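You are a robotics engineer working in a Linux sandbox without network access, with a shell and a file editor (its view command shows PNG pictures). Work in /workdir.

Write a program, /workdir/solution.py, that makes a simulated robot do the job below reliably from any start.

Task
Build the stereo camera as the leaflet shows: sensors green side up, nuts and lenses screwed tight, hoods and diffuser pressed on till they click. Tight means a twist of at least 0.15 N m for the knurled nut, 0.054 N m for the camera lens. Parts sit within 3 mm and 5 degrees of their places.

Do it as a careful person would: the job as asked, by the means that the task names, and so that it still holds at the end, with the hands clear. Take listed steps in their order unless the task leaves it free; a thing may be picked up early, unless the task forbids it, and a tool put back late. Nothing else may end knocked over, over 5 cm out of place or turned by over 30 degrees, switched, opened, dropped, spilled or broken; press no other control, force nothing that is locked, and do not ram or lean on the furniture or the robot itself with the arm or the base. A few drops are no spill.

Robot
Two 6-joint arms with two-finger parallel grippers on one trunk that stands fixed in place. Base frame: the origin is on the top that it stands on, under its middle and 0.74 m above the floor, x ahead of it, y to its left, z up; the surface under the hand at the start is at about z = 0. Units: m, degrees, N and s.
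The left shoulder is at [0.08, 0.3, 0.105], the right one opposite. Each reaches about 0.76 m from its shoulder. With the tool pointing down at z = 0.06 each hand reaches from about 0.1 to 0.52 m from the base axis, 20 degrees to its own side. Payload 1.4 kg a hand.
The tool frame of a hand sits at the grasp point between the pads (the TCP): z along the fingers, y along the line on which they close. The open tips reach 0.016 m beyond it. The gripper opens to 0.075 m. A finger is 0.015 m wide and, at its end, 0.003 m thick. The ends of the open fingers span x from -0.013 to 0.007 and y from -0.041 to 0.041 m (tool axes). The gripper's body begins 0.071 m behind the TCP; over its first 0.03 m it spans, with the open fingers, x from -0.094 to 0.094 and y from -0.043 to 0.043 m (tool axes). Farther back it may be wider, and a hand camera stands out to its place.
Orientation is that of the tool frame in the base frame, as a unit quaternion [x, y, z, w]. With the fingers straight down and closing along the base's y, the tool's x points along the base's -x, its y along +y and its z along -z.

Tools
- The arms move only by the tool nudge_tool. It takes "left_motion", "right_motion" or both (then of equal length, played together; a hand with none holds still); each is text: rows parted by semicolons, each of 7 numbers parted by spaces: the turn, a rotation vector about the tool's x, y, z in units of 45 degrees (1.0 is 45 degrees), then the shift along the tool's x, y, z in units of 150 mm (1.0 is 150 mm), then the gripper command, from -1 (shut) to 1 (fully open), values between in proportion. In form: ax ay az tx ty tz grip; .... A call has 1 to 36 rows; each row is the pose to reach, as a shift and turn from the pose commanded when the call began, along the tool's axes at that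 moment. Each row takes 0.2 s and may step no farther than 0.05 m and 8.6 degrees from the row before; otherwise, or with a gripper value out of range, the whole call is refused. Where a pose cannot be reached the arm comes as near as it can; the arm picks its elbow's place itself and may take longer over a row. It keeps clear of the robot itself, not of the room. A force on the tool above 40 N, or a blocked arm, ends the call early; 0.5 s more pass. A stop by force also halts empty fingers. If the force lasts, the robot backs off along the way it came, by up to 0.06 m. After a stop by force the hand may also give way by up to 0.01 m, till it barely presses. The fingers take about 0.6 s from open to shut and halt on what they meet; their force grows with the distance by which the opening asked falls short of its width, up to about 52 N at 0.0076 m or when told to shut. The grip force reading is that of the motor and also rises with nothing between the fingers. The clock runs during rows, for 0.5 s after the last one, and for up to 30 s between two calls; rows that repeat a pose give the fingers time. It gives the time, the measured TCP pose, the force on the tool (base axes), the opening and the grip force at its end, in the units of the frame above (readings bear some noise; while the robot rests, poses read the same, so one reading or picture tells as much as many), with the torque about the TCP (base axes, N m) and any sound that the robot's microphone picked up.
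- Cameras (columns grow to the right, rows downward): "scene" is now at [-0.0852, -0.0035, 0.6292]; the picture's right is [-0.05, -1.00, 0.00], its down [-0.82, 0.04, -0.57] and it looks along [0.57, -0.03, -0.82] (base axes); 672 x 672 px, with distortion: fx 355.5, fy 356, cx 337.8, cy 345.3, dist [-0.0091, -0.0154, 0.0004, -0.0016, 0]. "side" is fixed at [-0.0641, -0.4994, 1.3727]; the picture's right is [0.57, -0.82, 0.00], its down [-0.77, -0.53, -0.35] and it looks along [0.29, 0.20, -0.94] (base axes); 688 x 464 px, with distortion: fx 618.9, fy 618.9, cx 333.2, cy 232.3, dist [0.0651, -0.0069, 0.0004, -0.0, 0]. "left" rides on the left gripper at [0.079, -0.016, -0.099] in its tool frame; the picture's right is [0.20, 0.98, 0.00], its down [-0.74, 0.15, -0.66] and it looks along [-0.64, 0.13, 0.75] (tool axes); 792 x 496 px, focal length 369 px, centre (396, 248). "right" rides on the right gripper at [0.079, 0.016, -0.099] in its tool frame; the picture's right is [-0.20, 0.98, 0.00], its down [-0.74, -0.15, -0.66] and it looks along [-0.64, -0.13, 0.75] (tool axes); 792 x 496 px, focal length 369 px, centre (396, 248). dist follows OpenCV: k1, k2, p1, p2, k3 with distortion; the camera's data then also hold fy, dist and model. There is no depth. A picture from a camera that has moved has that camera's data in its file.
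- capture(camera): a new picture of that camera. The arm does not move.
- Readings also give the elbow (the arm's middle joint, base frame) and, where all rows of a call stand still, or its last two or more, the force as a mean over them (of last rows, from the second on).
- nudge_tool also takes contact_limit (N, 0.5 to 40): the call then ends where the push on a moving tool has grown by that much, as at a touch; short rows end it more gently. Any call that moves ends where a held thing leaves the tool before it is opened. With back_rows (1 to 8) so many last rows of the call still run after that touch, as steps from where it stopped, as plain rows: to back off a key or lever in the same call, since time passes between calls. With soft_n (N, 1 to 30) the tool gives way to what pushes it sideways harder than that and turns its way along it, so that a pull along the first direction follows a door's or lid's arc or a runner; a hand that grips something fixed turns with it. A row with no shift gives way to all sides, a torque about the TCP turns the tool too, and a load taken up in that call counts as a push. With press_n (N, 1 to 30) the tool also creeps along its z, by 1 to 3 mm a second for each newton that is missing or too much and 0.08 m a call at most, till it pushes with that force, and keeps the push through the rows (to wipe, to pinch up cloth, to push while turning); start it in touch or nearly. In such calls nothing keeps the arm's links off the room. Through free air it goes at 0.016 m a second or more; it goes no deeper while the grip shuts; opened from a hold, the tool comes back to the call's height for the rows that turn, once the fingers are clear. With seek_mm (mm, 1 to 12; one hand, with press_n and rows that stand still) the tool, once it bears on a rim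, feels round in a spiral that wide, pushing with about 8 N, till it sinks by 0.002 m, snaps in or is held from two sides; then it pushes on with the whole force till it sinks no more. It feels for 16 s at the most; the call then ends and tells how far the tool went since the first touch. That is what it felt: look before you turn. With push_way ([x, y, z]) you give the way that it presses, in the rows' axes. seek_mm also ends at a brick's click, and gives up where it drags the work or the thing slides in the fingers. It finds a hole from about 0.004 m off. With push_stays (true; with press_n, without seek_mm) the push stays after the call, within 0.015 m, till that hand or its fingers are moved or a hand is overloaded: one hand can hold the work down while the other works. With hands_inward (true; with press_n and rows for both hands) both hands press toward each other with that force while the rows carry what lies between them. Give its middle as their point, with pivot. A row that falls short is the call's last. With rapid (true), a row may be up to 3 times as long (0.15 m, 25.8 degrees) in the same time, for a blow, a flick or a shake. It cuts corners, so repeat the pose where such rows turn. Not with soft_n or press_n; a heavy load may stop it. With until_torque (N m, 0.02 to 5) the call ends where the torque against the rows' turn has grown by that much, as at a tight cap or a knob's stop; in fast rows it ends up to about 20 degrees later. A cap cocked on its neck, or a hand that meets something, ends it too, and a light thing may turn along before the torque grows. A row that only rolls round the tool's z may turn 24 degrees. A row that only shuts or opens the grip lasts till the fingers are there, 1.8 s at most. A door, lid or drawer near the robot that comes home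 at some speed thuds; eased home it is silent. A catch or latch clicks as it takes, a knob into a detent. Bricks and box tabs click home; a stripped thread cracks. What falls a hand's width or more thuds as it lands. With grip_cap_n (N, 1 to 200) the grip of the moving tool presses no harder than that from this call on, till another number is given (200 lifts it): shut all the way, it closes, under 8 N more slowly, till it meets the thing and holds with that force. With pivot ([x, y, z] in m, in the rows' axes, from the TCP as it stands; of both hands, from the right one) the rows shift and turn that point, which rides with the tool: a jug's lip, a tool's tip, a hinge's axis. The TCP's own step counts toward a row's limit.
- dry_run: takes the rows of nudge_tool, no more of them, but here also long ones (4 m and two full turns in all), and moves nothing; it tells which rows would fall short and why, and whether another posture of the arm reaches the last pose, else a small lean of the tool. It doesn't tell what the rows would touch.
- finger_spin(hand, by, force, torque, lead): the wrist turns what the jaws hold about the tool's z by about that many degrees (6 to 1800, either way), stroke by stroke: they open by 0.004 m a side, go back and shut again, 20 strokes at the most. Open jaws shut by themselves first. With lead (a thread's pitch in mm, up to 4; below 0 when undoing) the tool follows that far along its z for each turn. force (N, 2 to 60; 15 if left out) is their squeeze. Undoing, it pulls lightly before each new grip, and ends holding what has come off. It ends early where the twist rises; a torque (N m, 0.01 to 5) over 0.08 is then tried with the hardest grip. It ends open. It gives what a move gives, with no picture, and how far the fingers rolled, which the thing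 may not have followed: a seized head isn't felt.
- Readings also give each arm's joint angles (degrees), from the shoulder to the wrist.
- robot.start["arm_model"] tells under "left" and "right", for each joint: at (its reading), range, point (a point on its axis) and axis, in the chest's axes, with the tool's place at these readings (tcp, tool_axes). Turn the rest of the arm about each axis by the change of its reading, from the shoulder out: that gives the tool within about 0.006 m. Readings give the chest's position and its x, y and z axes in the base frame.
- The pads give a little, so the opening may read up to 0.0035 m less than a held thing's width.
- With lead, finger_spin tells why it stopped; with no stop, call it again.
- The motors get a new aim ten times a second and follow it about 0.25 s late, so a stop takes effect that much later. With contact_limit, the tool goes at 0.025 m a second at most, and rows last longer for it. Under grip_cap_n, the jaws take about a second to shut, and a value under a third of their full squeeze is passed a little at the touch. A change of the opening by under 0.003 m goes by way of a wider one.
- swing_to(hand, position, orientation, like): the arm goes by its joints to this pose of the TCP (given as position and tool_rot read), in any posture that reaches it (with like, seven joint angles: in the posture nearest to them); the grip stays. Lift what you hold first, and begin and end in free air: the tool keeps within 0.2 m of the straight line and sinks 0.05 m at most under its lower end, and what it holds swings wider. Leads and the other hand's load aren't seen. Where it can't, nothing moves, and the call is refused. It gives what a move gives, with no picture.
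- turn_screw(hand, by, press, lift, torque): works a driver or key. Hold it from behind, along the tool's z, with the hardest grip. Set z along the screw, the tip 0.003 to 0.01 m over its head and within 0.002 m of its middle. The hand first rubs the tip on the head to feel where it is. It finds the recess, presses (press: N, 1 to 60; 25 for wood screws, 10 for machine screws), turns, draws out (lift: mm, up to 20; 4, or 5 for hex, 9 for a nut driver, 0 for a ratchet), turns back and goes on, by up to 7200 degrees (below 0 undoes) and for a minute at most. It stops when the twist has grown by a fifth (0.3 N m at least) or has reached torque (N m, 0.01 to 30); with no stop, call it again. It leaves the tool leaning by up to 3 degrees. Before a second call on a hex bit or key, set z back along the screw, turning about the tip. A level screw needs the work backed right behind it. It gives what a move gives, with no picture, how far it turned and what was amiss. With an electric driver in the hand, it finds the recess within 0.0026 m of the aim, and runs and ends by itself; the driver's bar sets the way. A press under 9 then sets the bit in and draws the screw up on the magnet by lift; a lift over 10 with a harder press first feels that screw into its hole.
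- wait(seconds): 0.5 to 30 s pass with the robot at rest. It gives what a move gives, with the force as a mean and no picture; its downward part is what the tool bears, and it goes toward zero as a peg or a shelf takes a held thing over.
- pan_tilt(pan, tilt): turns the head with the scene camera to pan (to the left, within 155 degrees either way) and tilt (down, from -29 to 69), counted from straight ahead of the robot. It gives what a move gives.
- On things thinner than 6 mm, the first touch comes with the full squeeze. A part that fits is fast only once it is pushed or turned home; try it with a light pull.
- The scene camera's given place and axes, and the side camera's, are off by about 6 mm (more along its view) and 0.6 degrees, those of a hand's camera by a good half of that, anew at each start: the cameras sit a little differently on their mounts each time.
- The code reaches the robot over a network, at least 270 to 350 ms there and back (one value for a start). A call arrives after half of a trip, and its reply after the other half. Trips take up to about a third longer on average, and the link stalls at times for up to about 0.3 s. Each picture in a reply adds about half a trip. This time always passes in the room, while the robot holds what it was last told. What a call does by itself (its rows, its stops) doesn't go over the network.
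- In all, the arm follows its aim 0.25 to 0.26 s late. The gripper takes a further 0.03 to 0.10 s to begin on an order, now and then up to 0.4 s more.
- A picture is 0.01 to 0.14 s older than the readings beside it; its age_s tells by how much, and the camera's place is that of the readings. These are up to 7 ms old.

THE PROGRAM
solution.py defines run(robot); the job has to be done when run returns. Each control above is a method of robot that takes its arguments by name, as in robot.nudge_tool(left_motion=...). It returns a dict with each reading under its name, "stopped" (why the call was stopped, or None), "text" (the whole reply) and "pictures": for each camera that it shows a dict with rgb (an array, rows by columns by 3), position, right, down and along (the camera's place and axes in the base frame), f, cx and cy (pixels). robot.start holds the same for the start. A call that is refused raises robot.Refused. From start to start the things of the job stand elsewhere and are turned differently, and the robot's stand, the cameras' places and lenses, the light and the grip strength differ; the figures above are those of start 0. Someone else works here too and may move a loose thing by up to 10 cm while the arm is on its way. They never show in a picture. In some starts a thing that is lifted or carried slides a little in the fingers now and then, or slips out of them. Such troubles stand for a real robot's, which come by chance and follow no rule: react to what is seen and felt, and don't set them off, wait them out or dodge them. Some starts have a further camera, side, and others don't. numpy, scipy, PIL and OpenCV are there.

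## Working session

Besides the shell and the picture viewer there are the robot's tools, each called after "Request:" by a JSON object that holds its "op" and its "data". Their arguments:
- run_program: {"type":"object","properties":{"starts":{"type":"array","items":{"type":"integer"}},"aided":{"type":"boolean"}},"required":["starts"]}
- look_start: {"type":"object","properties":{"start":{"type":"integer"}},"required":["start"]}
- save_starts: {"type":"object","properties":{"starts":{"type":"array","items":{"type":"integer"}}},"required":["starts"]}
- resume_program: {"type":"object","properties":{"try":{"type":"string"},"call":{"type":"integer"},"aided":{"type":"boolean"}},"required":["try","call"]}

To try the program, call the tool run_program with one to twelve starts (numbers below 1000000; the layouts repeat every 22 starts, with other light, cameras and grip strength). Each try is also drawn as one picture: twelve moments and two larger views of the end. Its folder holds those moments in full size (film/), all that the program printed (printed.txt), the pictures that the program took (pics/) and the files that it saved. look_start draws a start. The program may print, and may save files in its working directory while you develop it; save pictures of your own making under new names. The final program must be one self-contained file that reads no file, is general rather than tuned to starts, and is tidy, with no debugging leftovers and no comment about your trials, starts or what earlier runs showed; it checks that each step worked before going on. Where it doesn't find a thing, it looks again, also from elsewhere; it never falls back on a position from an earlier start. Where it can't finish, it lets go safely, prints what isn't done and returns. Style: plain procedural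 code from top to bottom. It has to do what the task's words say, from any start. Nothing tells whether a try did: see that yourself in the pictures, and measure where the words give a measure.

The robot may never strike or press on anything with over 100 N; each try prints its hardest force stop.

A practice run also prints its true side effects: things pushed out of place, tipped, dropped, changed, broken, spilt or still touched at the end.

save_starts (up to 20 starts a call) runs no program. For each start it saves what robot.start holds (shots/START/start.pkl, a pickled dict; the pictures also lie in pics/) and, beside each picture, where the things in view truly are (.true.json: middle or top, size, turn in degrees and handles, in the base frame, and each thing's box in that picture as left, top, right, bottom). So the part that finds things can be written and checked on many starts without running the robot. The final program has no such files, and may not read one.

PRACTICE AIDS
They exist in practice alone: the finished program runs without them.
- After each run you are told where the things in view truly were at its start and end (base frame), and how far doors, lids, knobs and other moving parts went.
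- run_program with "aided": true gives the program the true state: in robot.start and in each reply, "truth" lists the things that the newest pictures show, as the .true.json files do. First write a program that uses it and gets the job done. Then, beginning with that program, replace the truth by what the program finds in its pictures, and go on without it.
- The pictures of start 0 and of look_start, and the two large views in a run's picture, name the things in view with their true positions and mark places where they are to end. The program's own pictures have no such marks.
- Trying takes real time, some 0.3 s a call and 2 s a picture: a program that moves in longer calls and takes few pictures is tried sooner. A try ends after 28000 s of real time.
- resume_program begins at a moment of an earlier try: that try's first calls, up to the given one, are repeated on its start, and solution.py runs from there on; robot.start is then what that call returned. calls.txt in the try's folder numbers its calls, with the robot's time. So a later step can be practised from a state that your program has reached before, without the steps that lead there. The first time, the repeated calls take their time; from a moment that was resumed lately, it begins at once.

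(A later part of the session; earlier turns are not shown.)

```bash
cd /workdir; cat src/a_base.py src/b_parts.py
```

```text
"""Builds the stereo camera from its loose parts with two arms.

Lengths are in mm and angles in radians, except where the robot is spoken to.
Poses are 4 x 4 matrices. A part's frame has its origin in the middle of its
underside, z up and x along its long side.
"""
import itertools
import math
import re
from contextlib import suppress
from types import SimpleNamespace as Record

import cv2
import numpy as np
from scipy.spatial.transform import Rotation

DEG = np.pi / 180
UP = np.array([0.0, 0, 1])


class Setback(Exception):
    """Something did not go as planned, and the step has to be tried again."""


class NoWay(Setback):
    """The arm cannot get where it was meant to go."""


# ---------------------------------------------------------------- poses

def pose(x=0.0, y=0.0, z=0.0, yaw=0.0):
    c, s = np.cos(yaw), np.sin(yaw)
    return np.array([[c, -s, 0, x], [s, c, 0, y], [0, 0, 1, z], [0, 0, 0, 1.0]])


def frame(rotation, position):
    T = np.eye(4)
    T[:3, :3], T[:3, 3] = rotation, position
    return T


def inverse(T):
    return frame(T[:3, :3].T, -T[:3, :3].T @ T[:3, 3])


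def turn(vector):
    return cv2.Rodrigues(np.array(vector, float))[0]


def about(axis, angle):
    """The rotation about the x, y or z axis (0, 1, 2)."""
    R, i, j = np.eye(3), (axis + 1) % 3, (axis + 2) % 3
    R[i, i] = R[j, j] = math.cos(angle)
    R[j, i] = math.sin(angle)
    R[i, j] = -R[j, i]
    return R


def twist(v):
    """The pose for a shift v[:3] and a rotation vector v[3:]."""
    return frame(turn(v[3:]), v[:3])


def untwist(T):
    return np.r_[T[:3, 3], Rotation.from_matrix(T[:3, :3]).as_rotvec()]


def apply(T, points):
    return np.asarray(points, float) @ T[:3, :3].T + T[:3, 3]


def yaw_of(T):
    return np.arctan2(T[1, 0], T[0, 0])


def wrap(angle, period=2 * np.pi):
    return (angle + period / 2) % period - period / 2


def length(v):
    return np.linalg.norm(v, axis=-1)


def apart(A, B):
    """Distance and angle between two poses."""
    cosine = (np.sum(A[:3, :3] * B[:3, :3]) - 1) / 2
    return length(A[:3, 3] - B[:3, 3]), np.arccos(np.clip(cosine, -1, 1))


def raised(T, height):
    return pose(z=height) @ T


# ---------------------------------------------------------------- the arms

SIDE = {"left": 1, "right": -1}
DOWN = np.diag([-1.0, 1, -1, 1])
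UPPER_ARM, FOREARM, WRIST_DROP = 264.0, np.array([245.0, 0, 60]), 74.0
WRIST_TO_TCP = np.array([44.0, 0, 166.3])
JOINT_RANGE = DEG * np.array([[-145, -85, -64, -176, -86, -116], [145, 115, 83, -3, 86, 116]])
TIP = 15.5  # the fingertips, beyond the TCP
ARM_ERROR = np.r_[np.full(6, 2 * DEG), np.full(4, 0.4 * DEG), 5, 5, 4, np.full(3, 0.6 * DEG)]


def arm_base(hand):
    return np.array([60.0, 300.0 * SIDE[hand], 105.0])


def chain(hand, q):
    """The tool's pose, and a point on and the direction of each joint's axis."""
    yawed = about(2, q[0])
    upper, fore, wrist = (yawed @ about(1, a) for a in np.cumsum(q[1:4]))
    rolled = wrist @ about(0, q[4])
    tool = rolled @ about(2, q[5]) @ DOWN[:3, :3]
    points = np.cumsum([arm_base(hand), 20 * yawed[:, 0], UPPER_ARM * upper[:, 2],
                        fore @ FOREARM, -WRIST_DROP * wrist[:, 2], (0, 0, 0)], axis=0)
    axes = np.array([(0, 0, 1), *[yawed[:, 1]] * 3, wrist[:, 0], rolled[:, 2]])
    return frame(tool, points[5] + tool @ WRIST_TO_TCP), points, axes


def joints_for(hand, T):
    """Joint angles that put the tool at T; where the arm is too short, the elbow's is out of its range."""
    d = T[:3, 3] - T[:3, :3] @ WRIST_TO_TCP - arm_base(hand)
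    yaw = np.arctan2(d[1], d[0])
    M = about(2, -yaw) @ T[:3, :3] @ DOWN[:3, :3]
    pitch = np.arctan2(M[0, 2], M[2, 2])
    x = np.hypot(d[0], d[1]) - 20 + WRIST_DROP * np.sin(pitch)
    z = d[2] + WRIST_DROP * np.cos(pitch)
    span = np.hypot(x, z)
    cosine = (UPPER_ARM ** 2 + span ** 2 - FOREARM @ FOREARM) / (2 * UPPER_ARM * span)
    upper = np.arctan2(x, z) - np.arccos(min(cosine, 1))
    fore = np.arctan2(FOREARM[2], FOREARM[0]) - np.arctan2(z - UPPER_ARM * np.cos(upper),
                                                           x - UPPER_ARM * np.sin(upper))
    return np.array([yaw, upper, fore - upper, pitch - fore,
                     -np.arcsin(np.clip(M[1, 2], -1, 1)), np.arctan2(M[1, 0], M[1, 1])])


def slack(q):
    """How far the nearest joint is from the end of its range."""
    return np.minimum(q - JOINT_RANGE[0], JOINT_RANGE[1] - q).min()


def gravity_load(hand, q):
    """Torque of the arm's weight (N m) on the four joints that bear it."""
    T, points, axes = chain(hand, q)
    middles = np.array([*(points[1:4] + points[2:5]) / 2, points[4],
                        points[4] + T[:3, :3] @ (10, 0, 70)])
    weights = np.triu(np.tile([1.3, 1.0, 0.45, 0.35, 0.7], (4, 1))) * 0.00981
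    levers = weights @ middles - weights.sum(1)[:, None] * points[1:5]
    return axes[1:5, 1] * levers[:, 0] - axes[1:5, 0] * levers[:, 1]


def true_chain(arm, q, load):
    """chain() with the arm's errors: joint offsets, sag under load and its base's place."""
    T, points, axes = chain(arm.hand, q + arm.error[:6] + np.r_[0, arm.error[6:10] * load, 0])
    home = pose(*arm_base(arm.hand))
    base = home @ twist(arm.error[10:]) @ inverse(home)
    return base @ T, apply(base, points), axes @ base[:3, :3].T


def true_pose(arm, reading):
    q = joints_for(arm.hand, reading)
    return true_chain(arm, q, gravity_load(arm.hand, q))[0]


def reading_for(arm, T):
    """What the tool reads when it truly is at T."""
    reading = T
    for _ in range(3):
        if joints_for(arm.hand, reading)[2] < -75 * DEG:
            break
        reading = reading @ inverse(true_pose(arm, reading)) @ T
    return reading


def joints_at(arm, T):
    """What the joints read when the tool truly is at T."""
    return joints_for(arm.hand, reading_for(arm, T))


def tool_down(x, y, z, yaw, pitch=0.0):
    """Fingers down, leaning forward by pitch; at yaw 0 the hand's camera looks along +x."""
    return pose(x, y, z, yaw) @ twist((0, 0, 0, 0, -pitch, 0)) @ DOWN


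def beads(a, b, count, radius):
    return np.c_[np.linspace(a, b, count), np.full(count, radius)]


def arm_balls(hand, q):
    """Balls (x, y, z, radius) round an arm's links, from its shoulder to its hand's motor."""
    T, points, axes = chain(hand, q)
    forearm = about(2, q[0]) @ about(1, q[1] + q[2])
    return np.vstack([beads(points[1], points[2], 7, 42), beads(points[2] + 60 * forearm[:, 2], points[3], 7, 44),
                      beads(points[4] + 45 * axes[4], points[4], 2, 38), (*apply(T, (-44, 0, -120)), 35)])


def hand_balls(hand, opening):
    """Balls round a hand, in the tool's frame, that the robot keeps clear of itself."""
    finger = (-72, 8, -71, 31), (2, 21, -67, 15), (5, 11, -25, 11), (-32, 6, -25, 17), (-2, -1, 7, 15)
    return np.array([(86, -18 * SIDE[hand], -117, 19), (84, -22 * SIDE[hand], -97, 9)]
                    + [(x, side * (opening / 2 + y), z, r) for side in (-1, 1) for x, y, z, r in finger])


def robot_balls(hand, q, on_hand):
    """The balls of an arm that the robot keeps clear of itself, with those given on its hand at their end."""
    T, points, axes = chain(hand, q)
    return np.vstack([arm_balls(hand, q), (*points[4] + 61 * axes[4], 38), (*points[4], 45),
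                      np.c_[apply(T, on_hand[:, :3]), on_hand[:, 3]]])


POSTS = np.vstack([beads((60, y, 20), (60, y, 71), 3, 44.5) for y in (-300, 300)])
KEEP_OUT = np.vstack([POSTS, (0, 0, 26, 48), beads((2, 0, 74), (-176, 0, 540), 24, 23),
                      *[beads((60, y - 72, 35), (60, y + 72, 35), 8, 37.5) for y in (-300, 300)]])
TRUNK = np.vstack([POSTS + (0, 0, 0, 3), (0, 0, 10, 56), (0, 0, 45, 45), beads((-10, 0, 75), (-150, 0, 540), 20, 27)])
OPEN_HAND = np.array([(86, 0, -106, 30), (35, 0, -115, 22)]
                     + [(x, side * y, z, r) for side in (-1, 1) for x, y, z, r in
                        ((-70, 38, -70, 38), (-20, 38, -65, 38), (-12, 43, -25, 27), (0, 38, 2, 16))])


# ---------------------------------------------------------------- the parts

# Colours, as ranges of brightness, redness and greenness (logarithms, against the table's).
ANY = None
COLOURS = {
    "table": [(-0.6, 0.35, -0.06, 0.07, -0.03, 0.03)],
    "steel": [(-0.9, 1.3, 0.17, 0.42, -0.1, 0.0)],
    "mirror": [(-0.9, -0.25, -0.05, 0.3, -0.07, 0.02)],
    "dark": [(-3, -0.8, -0.2, 0.35, -0.14, 0.05), (-0.8, -0.4, 0.12, 0.3, -0.1, 0.0)],
    "hole": [(-3, 0.1, -0.2, 0.6, -0.2, 0.1)],
    "white": [(0.25, 1.3, 0.25, 0.5, -0.07, 0.01)],
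    "pale": [(-0.3, 1.3, 0.25, 0.5, -0.07, 0.01)],
    "shade": [(-0.5, 0.7, 0.15, 0.5, -0.07, 0.01)],
    "paper": [(0.1, 0.9, 0.28, 0.45, -0.07, 0.0)],
    "green": [(-1.1, 0.3, -0.25, 0.5, 0.1, 0.7)],
    "teal": [(-1.0, 0.3, -0.85, -0.1, 0.15, 0.55), (0.5, 1.0, 0.0, 0.4, -0.07, 0.2)],
    "blue": [(-1.3, 0.1, -0.8, -0.25, -0.11, 0.02)],
    "glass": [(-1.4, -0.3, -0.6, -0.12, -0.2, -0.07)],
    "brass": [(-1.3, 0.8, 0.45, 1.9, 0.08, 0.45)],
    "gleam": [(-1.3, 0.8, 0.45, 1.9, 0.08, 0.45), (0.3, 1.3, 0.2, 0.9, -0.07, 0.2)],
    "orange": [(-1.0, 0.3, 1.35, 2.4, 0.0, 0.35)],
    "wood": [(-1.2, 0.4, 0.5, 1.3, -0.05, 0.1)],
    "wall": [(-1.1, -0.65, 0.36, 0.52, -0.07, -0.01)],
}


def box(x, y, z0, z1, half_x, half_y, top, side=None):
    return Record(kind="box", x=x, y=y, z0=z0, z1=z1, a=half_x, b=half_y, top=top, side=side or top)


def rod(x, y, z0, z1, radius, top, side=None):
    return Record(kind="rod", x=x, y=y, z0=z0, z1=z1, a=radius, b=radius, top=top, side=side or top)


def disc(x, z, radius, colour):
    return rod(x, 0, z, z, radius, colour)


def square(z, half, colour):
    return box(0, 0, z, z, half, half, colour)


def kind_of(name, colour, shape, rest=0.0, period=None):
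    """rest is the height at which such a part lies ready, period the turn that maps it onto itself."""
    return Record(name=name, colour=colour, shape=shape, rest=rest, period=period,
                  height=max(e.z1 for e in shape), width=2 * max(e.b for e in shape),
                  radius=max(np.hypot(e.a, e.b) if e.kind == "box" else e.a for e in shape))


KINDS = {k.name: k for k in [
    kind_of("back plate", "steel",
            [box(0, 0, 1, 7.4, 125.3, 27.1, "steel"), square(10.2, 17.4, "steel"), square(12.8, 19, "steel"),
             *[rod(x, 0, 8, 28, 1.4, "steel") for x in (-75, -45, 45, 75)],
             *[rod(x, 0, 8, 54, 2.4, "steel") for x in (-108, 108)]], period=np.pi),
    kind_of("sensor board", "green",
            [box(0, 0, 0.4, 7.6, 19.9, 17.9, "green", ANY), box(0, 0, 8, 8, 5.5, 4.5, ANY),
             disc(-15, 7.7, 1.9, ANY), disc(15, 7.7, 1.9, ANY)], period=np.pi),
    kind_of("light filter", "pale",
            [box(0, 0, 0.3, 3.6, 20, 12, "pale", ANY), disc(0, 4, 7.9, "teal"),
             disc(-15, 3.8, 1.9, ANY), disc(15, 3.8, 1.9, ANY)], rest=14, period=np.pi),
    kind_of("lens holder", "dark",
            [box(0, 0, 0.3, 3.6, 19.9, 6.9, "dark"), disc(-15, 3.7, 2, "dark"), disc(15, 3.7, 2, "dark"),
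             rod(0, 0, 0, 23.9, 10.45, "dark"), disc(0, 24, 6.2, "dark")], period=np.pi),
    kind_of("projector", "blue",
            [box(0, 0, 0.7, 25.9, 17, 17, "blue"), rod(0, 0, 25.9, 44.9, 8.9, ANY),
             disc(0, 46, 7.95, ANY), disc(0, 46, 5, ANY)], period=np.pi / 2),
    kind_of("spacer", "brass", [rod(0, 0, 0, 29, 7.9, "gleam", "brass"), disc(0, 29, 2.8, ANY)]),
    kind_of("front plate", "orange",
            [box(0, 0, 0.1, 4.9, 125.8, 27.8, "orange"), disc(0, 5, 9.9, ANY),
             *[e for s in (-1, 1) for e in (disc(108 * s, 5, 3, ANY), rod(60 * s, 0, 5, 9, 17.95, "orange"),
                                            disc(60 * s, 9.1, 15.3, ANY))]], rest=14, period=np.pi),
    kind_of("nut", "steel", [rod(0, 0, 5.1, 15, 12, "steel", "mirror"), disc(0, 15, 2.65, "hole")]),
    kind_of("lens", "dark", [rod(0, 0, 13.8, 32.7, 13.5, "dark"), rod(0, 0, 10.3, 13.8, 13.7, ANY),
                             rod(0, 0, 6, 10.3, 13.4, "dark"), rod(0, 0, 0, 6, 5.8, ANY), disc(0, 33, 10.1, "glass")]),
    kind_of("hood", "dark", [rod(0, 0, 0.2, 36, 21.45, "dark"), disc(0, 36, 18, ANY)]),
    kind_of("diffuser", "pale", [rod(0, 0, 0, 12.2, 12.1, "white", "shade")]),
]}


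def step_of(name, places, home, entry, tip, holds, fix=None, stop=0.0, tight=None, squeeze=None, leeway=3.0):
    """A step of the leaflet.

    places: along the back plate; home, entry: the height of the part's underside when it is home and when
    it first meets the work; tip: the fingertips' height on the part; holds: (yaw, width); stop: how far above
    home it stops by itself; tight: N m as read at the wrist; squeeze: N while it is turned; leeway: how far off
    its middle it may be held.
    """
    return Record(kind=KINDS[name], places=places, home=home, lift=entry - home, tip=tip, holds=holds,
                  fix=fix, stop=stop, tight=tight, squeeze=squeeze, leeway=leeway)


STEPS = [
    step_of("sensor board", (-60, 60), 8, 28, 1.5, [(0, 36), (90, 40)], leeway=9),
    step_of("light filter", (-60, 60), 16, 28, 0.8, [(0, 24), (90, 40)], leeway=7),
    step_of("lens holder", (-60, 60), 20, 28, 10, [(0, 21), (45, 21), (90, 21), (135, 21)]),
    step_of("projector", (0,), 8, 12, 12, [(0, 34)], leeway=8),
    step_of("spacer", (-108, 108), 8, 54, 12, [(0, 16)]),
    step_of("front plate", (0,), 37, 54, -3, [(0, 55.6)], leeway=12),
    step_of("nut", (-108, 108), 42, 54, 6, [(0, 24)], "screw", stop=5.6, tight=0.26, squeeze=40),
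    step_of("lens", (-60, 60), 37.7, 44, 17, [(0, 28)], "screw", stop=3.2, tight=0.15, squeeze=25),
    step_of("hood", (-60, 60), 42, 71, 14, [(0, 42.8)], "click", stop=2),
    step_of("diffuser", (0,), 46, 54, 3, [(0, 24.2)], "click", stop=2),
]
ARM_FEET = [box(60, y, 0, 8, 37, 101, ANY) for y in (-300, 300)]


def shifted(shape, x, z):
    return [Record(**{**vars(e), "x": e.x + x, "z0": e.z0 + z, "z1": e.z1 + z}) for e in shape]
```

```bash
cd /workdir; cat src/l_build.py src/j_handle.py
```

```text
# ---------------------------------------------------------------- building parts in

def find_work(world, view, others=()):
    """The work's pose as a hand's camera sees it from close by."""
    guess, fits = seat_of(world, STEPS[0], 0) @ pose(z=-STEPS[0].home), []
    for shift, search_by in (((0, 0, 0), 10), ((0, 0, 0), 0), ((-3, 0, 0), 0), ((3, 0, 0), 0), ((0, 0, 0), 30)):
        fits.append(fit_shape(view, world.work_kind.shape, guess @ pose(*shift),
                              (4, 4, 1.5, 0.5 * DEG, 0.5 * DEG, 1.5 * DEG), others, search=search_by))
        if fits[-1][1] > 0.8:
            break
    T, support, _ = max(fits, key=lambda fit: fit[1])
    if support < 0.5:
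        raise Setback("the work is not where it was")
    known(world, world.work_kind)[0].spot = Record(pose=pose(*T[:2, 3], 0, yaw_of(T)))
    world.work_yaw = yaw_of(T)
    return T


def tool_over(arm, seat, height):
    """The tool's pose that holds its part at a height over a seat."""
    return raised(seat, height) @ inverse(arm.load.pose)


def offset_from(arm, seat):
    """Where the held part is, counted from a seat."""
    return (tool_pose(arm) @ arm.load.pose - seat)[:3, 3]


def lower(world, arm, seat, height, step):
    play(world, arm, [reading_for(arm, tool_over(arm, seat, height))], step=step)


def line_up(world, arm, step, place):
    """Brings the held part over its seat; returns the pose that it is to have, and how far the arm sags."""
    def measure():
        view = look(world, arm)
        return find_work(world, view, [(step.kind.shape, find_load(arm, view))]) @ pose(place, 0, step.home) @ turned

    for _ in range(3):
        space, held = obstacles(world), arm.load.pose
        cost, turned = best_seat(world, space, arm, step, place, arm.load)
        if cost > 8:
            set_down(world, arm)
            raise NoWay("the part cannot go in as it is held")
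        seat = seat_of(world, step, place) @ turned
        first = tool_over(arm, seat, step.lift + 9)
        if step.kind.radius > 50:
            first = min((pose(*aside * seat[:3, 1] + 7 * UP) @ first for aside in (-50, 50)),
                        key=lambda T: strain(space, arm, [T], hull_of(arm, arm.opening)))
        follow(world, arm, go_over(world, arm, [tool_over(arm, seat, 0), first]), step=8)
        sag, seat = max(0, (arm.command - arm.reading)[2, 3]), measure()
        if np.less(apart(held, arm.load.pose), (2.5, 5 * DEG)).all():
            break
    if step.kind.radius > 50:
        follow(world, arm, [tool_over(arm, seat, step.lift + 9 + sag)], step=8)
        return seat, sag
    follow(world, arm, [tool_over(arm, seat, step.lift + 4 + sag)], step=1.5)
    return measure(), sag


def likeliest_spot(touches, sunk, sight, rise_by):
    """Where the seat most likely is, after touches at which the part sank or did not.

    A picture errs most along its line of sight, and by how much shows in the height at which the work is met.
    """
    grid = np.dstack(np.meshgrid(*[np.arange(-6, 6.1, 0.2)] * 2))
    off = grid - np.clip(0.7 * sight[:2] * rise_by / min(sight[2], -0.5), -2, 2)
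    chance = (1 + (length(off) ** 2 - (off @ sight[:2]) ** 2 * 1.2) / 2.5) ** -2.5
    for touch, has_sunk in zip(touches, sunk):
        near = np.exp(-(length(grid - touch[:2]) / 0.8) ** 4)
        chance *= near + 0.001 if has_sunk else 1 - 0.9 * near
    return grid.reshape(-1, 2)[cv2.GaussianBlur(chance, (0, 0), 2).argmax()]


def find_way_in(world, arm, step, seat, sag):
    """Touches down on one spot after another till the held part sinks in; returns the seat as felt."""
    sight = (seat - tool_pose(arm) @ arm.mount)[:3, 3]
    touches, spot, trim = [], np.zeros(2), np.zeros(2)
    for count in range(16):
        waggle = (count > 4) * (count % 3 - 1) * 0.6 / step.kind.radius if step.kind.period else 0
        wanted = pose(*spot) @ seat @ pose(yaw=waggle)
        aim = pose(*trim) @ wanted
        follow(world, arm, [tool_over(arm, aim, step.lift + 2.5 + sag)], step=1.5)
        settle(world, arm, tool_over(arm, wanted, step.lift + 2.5), within=0.5)
        lower(world, arm, aim, step.lift - 8, 1)
        touches.append(offset_from(arm, seat))
        heights = np.array(touches)[:, 2]
        rim_height = np.percentile(heights, 75)
        sunk = heights < max(rim_height - 1.8, step.lift - 2.7, (step.lift + step.stop) / 2 - 0.5)
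        if sunk[-1]:
            return pose(*touches[-1][:2] - spot) @ aim
        lower(world, arm, aim, step.lift + 6 + sag, 4)
        trim = np.clip(trim + 0.5 * (spot - touches[-1][:2]), -4, 4)
        spot = likeliest_spot(touches, sunk, sight / length(sight), rim_height - step.lift)
    raise Setback(f"the {step.kind.name} found no way in")


def slide_home(world, arm, step, seat):
    """Slides the held part down as far as it goes by itself; where it catches, it is eased from side to side."""
    for count in range(14):
        aim = pose(*(count % 7 > 0) * 3 * about(2, 137 * DEG * count)[:2, 0]) @ seat
        if count % 7:
            lower(world, arm, aim, offset_from(arm, seat)[2] + 6, 3)
        lower(world, arm, aim, step.stop - 6, 3)
        if offset_from(arm, seat)[2] < step.stop + 2.5:
            return pose(*offset_from(arm, seat)[:2]) @ seat if count else seat
        if count % 7 == 6:
            play(world, arm, [arm.command] * 2, press_n=3, seek_mm=3, push_way=list(-arm.command[2, :3]))
            take_aim(world, arm, arm.reading)
            if length(offset_from(arm, seat)[:2]) > 5:
                break
            seat = pose(*offset_from(arm, seat)[:2]) @ seat
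    raise Setback(f"the {step.kind.name} stuck on its way in")


def in_seat(world, view, step, place, T):
    """Whether a part that shows at T is in its seat. Pictures tell less along the line of sight."""
    seat = find_work(world, view, [(step.kind.shape, T)]) @ pose(place, 0, step.home + step.stop)
    off, sight = (T - seat)[:3, 3], (T - view.pose)[:3, 3]
    return (length(np.cross(off, sight)) / length(sight) < 3.3 and length(off) < 7
            and apart(facing_like(step.kind, T, yaw_of(seat)), seat)[1] < 9 * DEG)


def press_home(world, arm, step, seat):
    """Presses the held part down till it clicks. A hood's ends look alike, but only one of them catches."""
    for depth in (8, 12, 17, 24):
        if not world.clicked:
            lower(world, arm, seat, -depth, 1.5)
    lower(world, arm, seat, -1, 4)
    if not world.clicked:
        arm.load.upside_down = step.kind.name == "hood"
        raise Setback(f"the {step.kind.name} did not click")


def start_thread(world, arm, step, seat):
    """Gives the held part a first turn, pressing lightly, so that its thread takes."""
    space, hull = obstacles(world), hull_of(arm, arm.load.width + ROOM)
    poses = []
    for angle in np.arange(7.5, 121, 7.5) * DEG:
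        T = tool_over(arm, seat @ pose(yaw=-angle), step.stop)
        if strain(space, arm, [T], hull) == np.inf:
            break
        poses.append(reading_for(arm, raised(T, -4)))
    if poses:
        play(world, arm, poses + [raised(poses[-1], 3)])


def insert(world, arm, step, place):
    """Puts the held part in its seat and lets go of it."""
    world.clicked = False
    seat = slide_home(world, arm, step, find_way_in(world, arm, step, *line_up(world, arm, step, place)))
    if step.fix == "click":
        press_home(world, arm, step, seat)
    else:
        view = look(world, arm)
        if not in_seat(world, view, step, place, find_load(arm, view)):
            raise Setback(f"the {step.kind.name} went down beside its seat")
    if step.fix == "screw":
        start_thread(world, arm, step, seat)
    world.placed = True
    let_go(world, arm)


def seen_in_seat(world, arm, step, place, heights):
    """Looks at a part in its seat; returns the seat's pose and the part's height over it."""
    view, home = look(world, arm), pose(place, 0, step.home)
    seat = find_work(world, view, [(step.kind.shape, raised(seat_of(world, step, place), np.mean(heights)))]) @ home
    sigma = (0.3, 0.3, 3, 0.3 * DEG, 0.3 * DEG, DEG if step.kind.period else 1e-3)
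    others = [(world.work_kind.shape, seat @ inverse(home))]
    T, support, _ = max((fit_shape(view, step.kind.shape, raised(seat, z), sigma, others) for z in heights),
                        key=lambda fit: fit[1])
    if support < 0.35:
        world.placed, world.lost = False, Record(kind=step.kind, pose=seat)
        raise Setback(f"the {step.kind.name} is not in its seat")
    return seat, (inverse(seat) @ T)[2, 3]


def stroke(world, arm, step, tool_at, span, near_home):
    """Turns the gripped part by up to span; returns how far it did, and whether the part has come tight."""
    angles = np.linspace(0, span, 2 + int(span / ((7.5 if near_home else 15) * DEG)))[1:]
    if play(world, arm, [reading_for(arm, tool_at(angle)) for angle in angles],
            until_torque=step.tight / 2, rapid=not near_home):
        return span, arm.torque[2] >= step.tight
    turned = min(np.linspace(0, span, 200), key=lambda angle: apart(tool_at(angle), tool_pose(arm))[1])
    for turned in np.arange(turned, min(turned + 36 * DEG, span + 3 * DEG), 3 * DEG):
        follow(world, arm, [tool_at(turned)] * 3)
        if arm.torque[2] >= step.tight:
            return turned, True
    return turned, False


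def screw_in(world, step, place):
    """Turns a part that sits on its thread down, stroke by stroke, till it is tight."""
    plan = plan_strokes(world, obstacles(world, idle=True), step, place)
    arm, seat, height = plan.arm, seat_of(world, step, place), step.stop

    def tool_at(angle):
        return raised(seat, height) @ pose(yaw=plan.start - angle) @ inverse(plan.load.pose)

    over = raised(tool_at(0), step.kind.height - step.tip + 5)
    follow(world, arm, go_over(world, arm, [tool_at(0), over], plan.load.width + ROOM), step=10)
    seat, height = seen_in_seat(world, arm, step, place, np.arange(0, step.stop + 3, 2))
    follow(world, arm, [tool_at(0)], step=4)
    for _ in range(int(12 * 2 * np.pi / plan.span)):
        seat, height = seen_in_seat(world, arm, step, place, height + np.array([-1.5, 0, 1]))
        follow(world, arm, [tool_at(0)], step=2)
        settle(world, arm, tool_at(0), within=1.5)
        set_opening(world, arm, 0, grip_cap_n=step.squeeze)
        if arm.opening < plan.load.width - 6:
            set_opening(world, arm, plan.load.width + ROOM)
            raise Setback(f"the fingers missed the {step.kind.name}")
        turned, tight = stroke(world, arm, step, tool_at, plan.span, height < 1.8)
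        set_opening(world, arm, plan.load.width + ROOM)
        if tight and seen_in_seat(world, arm, step, place, (-1, 0, 1))[1] < 1:
            return
        back = np.linspace(turned, 0, 2 + int(turned / (18 * DEG)))[1:]
        follow(world, arm, [tool_at(angle) for angle in back], rapid=True)
    raise Setback(f"the {step.kind.name} did not come tight")


def mark_built(world, step, place):
    """Adds a part to the model of the work."""
    before = world.work_kind
    colour = "orange" if step.kind.name == "front plate" else before.colour
    shape = before.shape + shifted(step.kind.shape, place, step.home)
    world.work_kind = kind_of(before.name, colour, shape, period=np.pi)
    for work in known(world, before):
        work.kind = world.work_kind
    world.placed, world.clicked, world.failed = False, False, []
    world.to_do.pop(0)


def build_in(world, step, place):
    """Fetches a part, puts it in its place and makes it fast."""
    while not (world.placed or world.clicked):
        holding = [arm for arm in world.arms.values() if arm.load]
        if holding:
            insert(world, holding[0], step, place)
            if step.fix != "screw":
                seen_in_seat(world, holding[0], step, place, (0, 2))
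        else:
            plan = pick(world, step, place)
            if plan.arm.load and not plan.direct:
                set_down(world, plan.arm)
    if step.fix == "screw":
        screw_in(world, step, place)
    mark_built(world, step, place)


# ---------------------------------------------------------------- the job

def recover(world, setbacks):
    """Looks for a part that was lost, or else at the whole table. A part is tried once more as it is held."""
    lost, world.lost = world.lost, None
    for arm in world.arms.values():
        if arm.load and (world.placed or world.clicked):
            let_go(world, arm)
        elif arm.load and setbacks < 2 and known(world, world.work_kind):
            return
        elif arm.load:
            set_down(world, arm)
    if lost and not world.clicked:
        miss(world, lost.kind, lost.pose)
        if look_near(world, world.missed[-1]):
            return
    for arm in world.arms.values():
        park(world, arm)
    look_round(world)


def stand_down(world):
    """Sets down what a hand still holds, parks the arms and turns the head to the work."""
    for arm in world.arms.values():
        with suppress(Setback, world.robot.Refused):
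            if arm.load:
                set_down(world, arm)
    for arm in world.arms.values():
        with suppress(Setback, world.robot.Refused):
            park(world, arm)
    for work in known(world, world.work_kind):
        world.robot.pan_tilt(pan=np.arctan2(work.spot.pose[1, 3], work.spot.pose[0, 3]) / DEG, tilt=58)


def run(robot):
    world, setbacks, upset = new_world(robot), 0, False
    while world.to_do and setbacks < 10:
        world.aim = None
        try:
            if not world.surveyed:
                survey(world)
            elif upset:
                recover(world, setbacks)
            build_in(world, *world.to_do[0])
            setbacks, upset = 0, False
        except (Setback, robot.Refused) as setback:
            print("Setback:", setback)
            upset = not isinstance(setback, NoWay) or bool(world.lost)
            setbacks += 1 if upset else 0.2
            if world.aim and not world.lost:
                world.failed.append(world.aim)
    stand_down(world)
    if world.to_do:
        print("Not done:", ", ".join(step.kind.name for step, _ in world.to_do))
    else:
        print("The camera is built.")


# ---------------------------------------------------------------- taking and leaving parts

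def go_over(world, arm, poses, opening=None, way=UP):
    """Brings the hand to free air over poses, the innermost first; returns the way down to the outermost."""
    world.aim = arm, poses[0]
    make_way(world, arm)
    space = obstacles(world)
    down = ladder(space, arm, poses[-1], hull_of(arm, opening or arm.opening, arm.load), way)[::-1]
    if not down:
        raise NoWay("the place is out of reach")
    travel(world, space, arm, joints_at(arm, down[0]), opening, then=down[::4] + poses[::-1])
    return down[::-2][::-1]


def confirm(world, arm, thing):
    """Looks at a part from close by; if it is gone, and no other one is in sight, looks whether it has toppled."""
    view, place = look(world, arm), thing.spot.pose[:3, 3]
    observe(world, Record(**vars(view)), around=(place, 150))
    if thing.shot is not view.shot and any(thing is other for other in world.things):
        holds_up(world, view, thing)
    if not any(other.shot is view.shot for other in known(world, thing.kind)):
        find_stray(world, view, thing.kind, place)


def approach(world, step, place):
    """Goes to a part and looks, till a plan holds on the spot; returns that plan and the poses down to it."""
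    plan = None
    for _ in range(6):
        for kind in (world.work_kind, step.kind):
            if not known(world, kind):
                search(world, kind)
        last, plan = plan, plan_pick(world, step, place)
        down = go_over(world, plan.arm, plan.poses, plan.load.width + ROOM, -plan.poses[0][:3, 2])
        if last and last.arm is plan.arm and last.thing is plan.thing:
            return plan, down
        confirm(world, plan.arm, plan.thing)
    raise Setback(f"no {step.kind.name} was where it seemed to be")


def take_up(world, arm, load, thing, T):
    """Grips a thing that lies at T as load tells, and lifts it. For a thin one, the fingertips touch down."""
    kind, (grip, middle, clear) = load.kind, way_to(T, load)
    grip = raised(grip, -2.3 * (kind.height < 5))
    follow(world, arm, [clear], step=6)
    settle(world, arm, clear, within=1.5)
    follow(world, arm, [middle, grip @ pose(z=-4)], step=6)
    follow(world, arm, [grip], step=1.5)
    settle(world, arm, grip, within=1.0)
    set_opening(world, arm, 0, grip_cap_n=200)
    view, support = look(world, arm), 0
    if abs(arm.opening - load.width + 1.5) < 3.5:
        sigma = part_sigma(kind, 2, (5 if astray(thing) else 0.7) * DEG)
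        T, support, _ = fit_shape(view, kind.shape, T, sigma, search=6)
    if support < 0.45:
        set_opening(world, arm, max(arm.opening, load.width) + ROOM)
        raise Setback(f"the fingers did not shut on the {kind.name} as they should")
    arm.load = Record(kind=kind, width=load.width, pose=inverse(view.tool) @ T, support=support, upside_down=False)
    forget(world, [thing] + [other for other in known(world, kind) if apart(other.spot.pose, T)[0] < 15])
    np.minimum(world.heights, kind.rest, out=world.heights, where=widened(heights_of([(kind.shape, T)]), 6) > 0)
    follow(world, arm, [raised(grip, 10)], step=4)
    upward = grip[2, 2] < -0.9 or map_at(heights_of(the_work(world)), T[:3, 3]) > 0
    rise(world, obstacles(world), arm, UP if upward else -grip[:3, 2])


def pick(world, step, place):
    """Takes a part up, unless it has fallen into its seat; returns the plan by which it did."""
    plan, down = approach(world, step, place)
    arm, thing = plan.arm, plan.thing
    follow(world, arm, down, step=12)
    view = look(world, arm)
    T, support = refit(world, view, thing, 10)
    if support < 0.45:
        thing.trust -= 0.2
        raise Setback(f"the {step.kind.name} is not clear from close by")
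    if (step.fix != "click" and apart(T, seat_of(world, step, place))[0] < 15 and in_seat(world, view, step, place, T)):
        forget(world, [thing])
        world.placed = True
    else:
        take_up(world, arm, plan.load, thing, T @ plan.turned)
    return plan


def let_go(world, arm, way=UP):
    """Opens the fingers and takes the hand out."""
    width, arm.load = arm.load.width, None
    set_opening(world, arm, width + ROOM)
    rise(world, obstacles(world), arm, way)


def find_load(arm, view):
    """Measures how the part sits in the fingers; it may have slid."""
    load, T = arm.load, view.tool @ arm.load.pose
    best = fit_shape(view, load.kind.shape, T, part_sigma(load.kind, 1, DEG), search=6)
    if best[1] < 0.85 * load.support:
        fits = [fit_shape(view, load.kind.shape, T, part_sigma(load.kind, 0.5, 0.5 * DEG))]
        for slide, tilt in itertools.product((0, 4, 8, 12), (0, -8, 8, -18, 18)):
            slid = pose(z=-slide) @ view.tool @ twist((0, 0, 0, 0, tilt * DEG, 0)) @ load.pose
            fits.append(fit_shape(view, load.kind.shape, slid, part_sigma(load.kind, 3, 4 * DEG), search=10))
        for fit in fits:
            best = fit if fit[1] > best[1] + 0.03 else best
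    if best[1] < 0.6 * load.support:
        return T
    load.pose = inverse(view.tool) @ best[0]
    return best[0]


def set_down(world, arm):
    """Sets the held part down on the table."""
    for _ in range(3):
        held, lie = arm.load.pose, lie_for(arm.load)
        poses = plan_drop(world, obstacles(world), arm, arm.load, lie)
        if poses is None:
            raise Setback("there is no room to set the part down")
        down = go_over(world, arm, [poses[0], raised(poses[0], 10)])
        find_load(arm, look(world, arm))
        if np.less(apart(held, arm.load.pose), (2.5, 5 * DEG)).all():
            break
    follow(world, arm, down, step=10)
    follow(world, arm, [raised(poses[0], 2), raised(poses[0], -4)], step=2)
    T = tool_pose(arm) @ arm.load.pose @ inverse(lie)
    T = pose(*T[:2, 3], 0, yaw_of(T)) @ lie
    if arm.load.upside_down:
        T = T @ twist((0, 0, arm.load.kind.height, np.pi, 0, 0))
    world.things.append(Record(kind=arm.load.kind, spot=Record(pose=T), trust=1.0, shot=None))
    let_go(world, arm, -poses[0][:3, 2])
```

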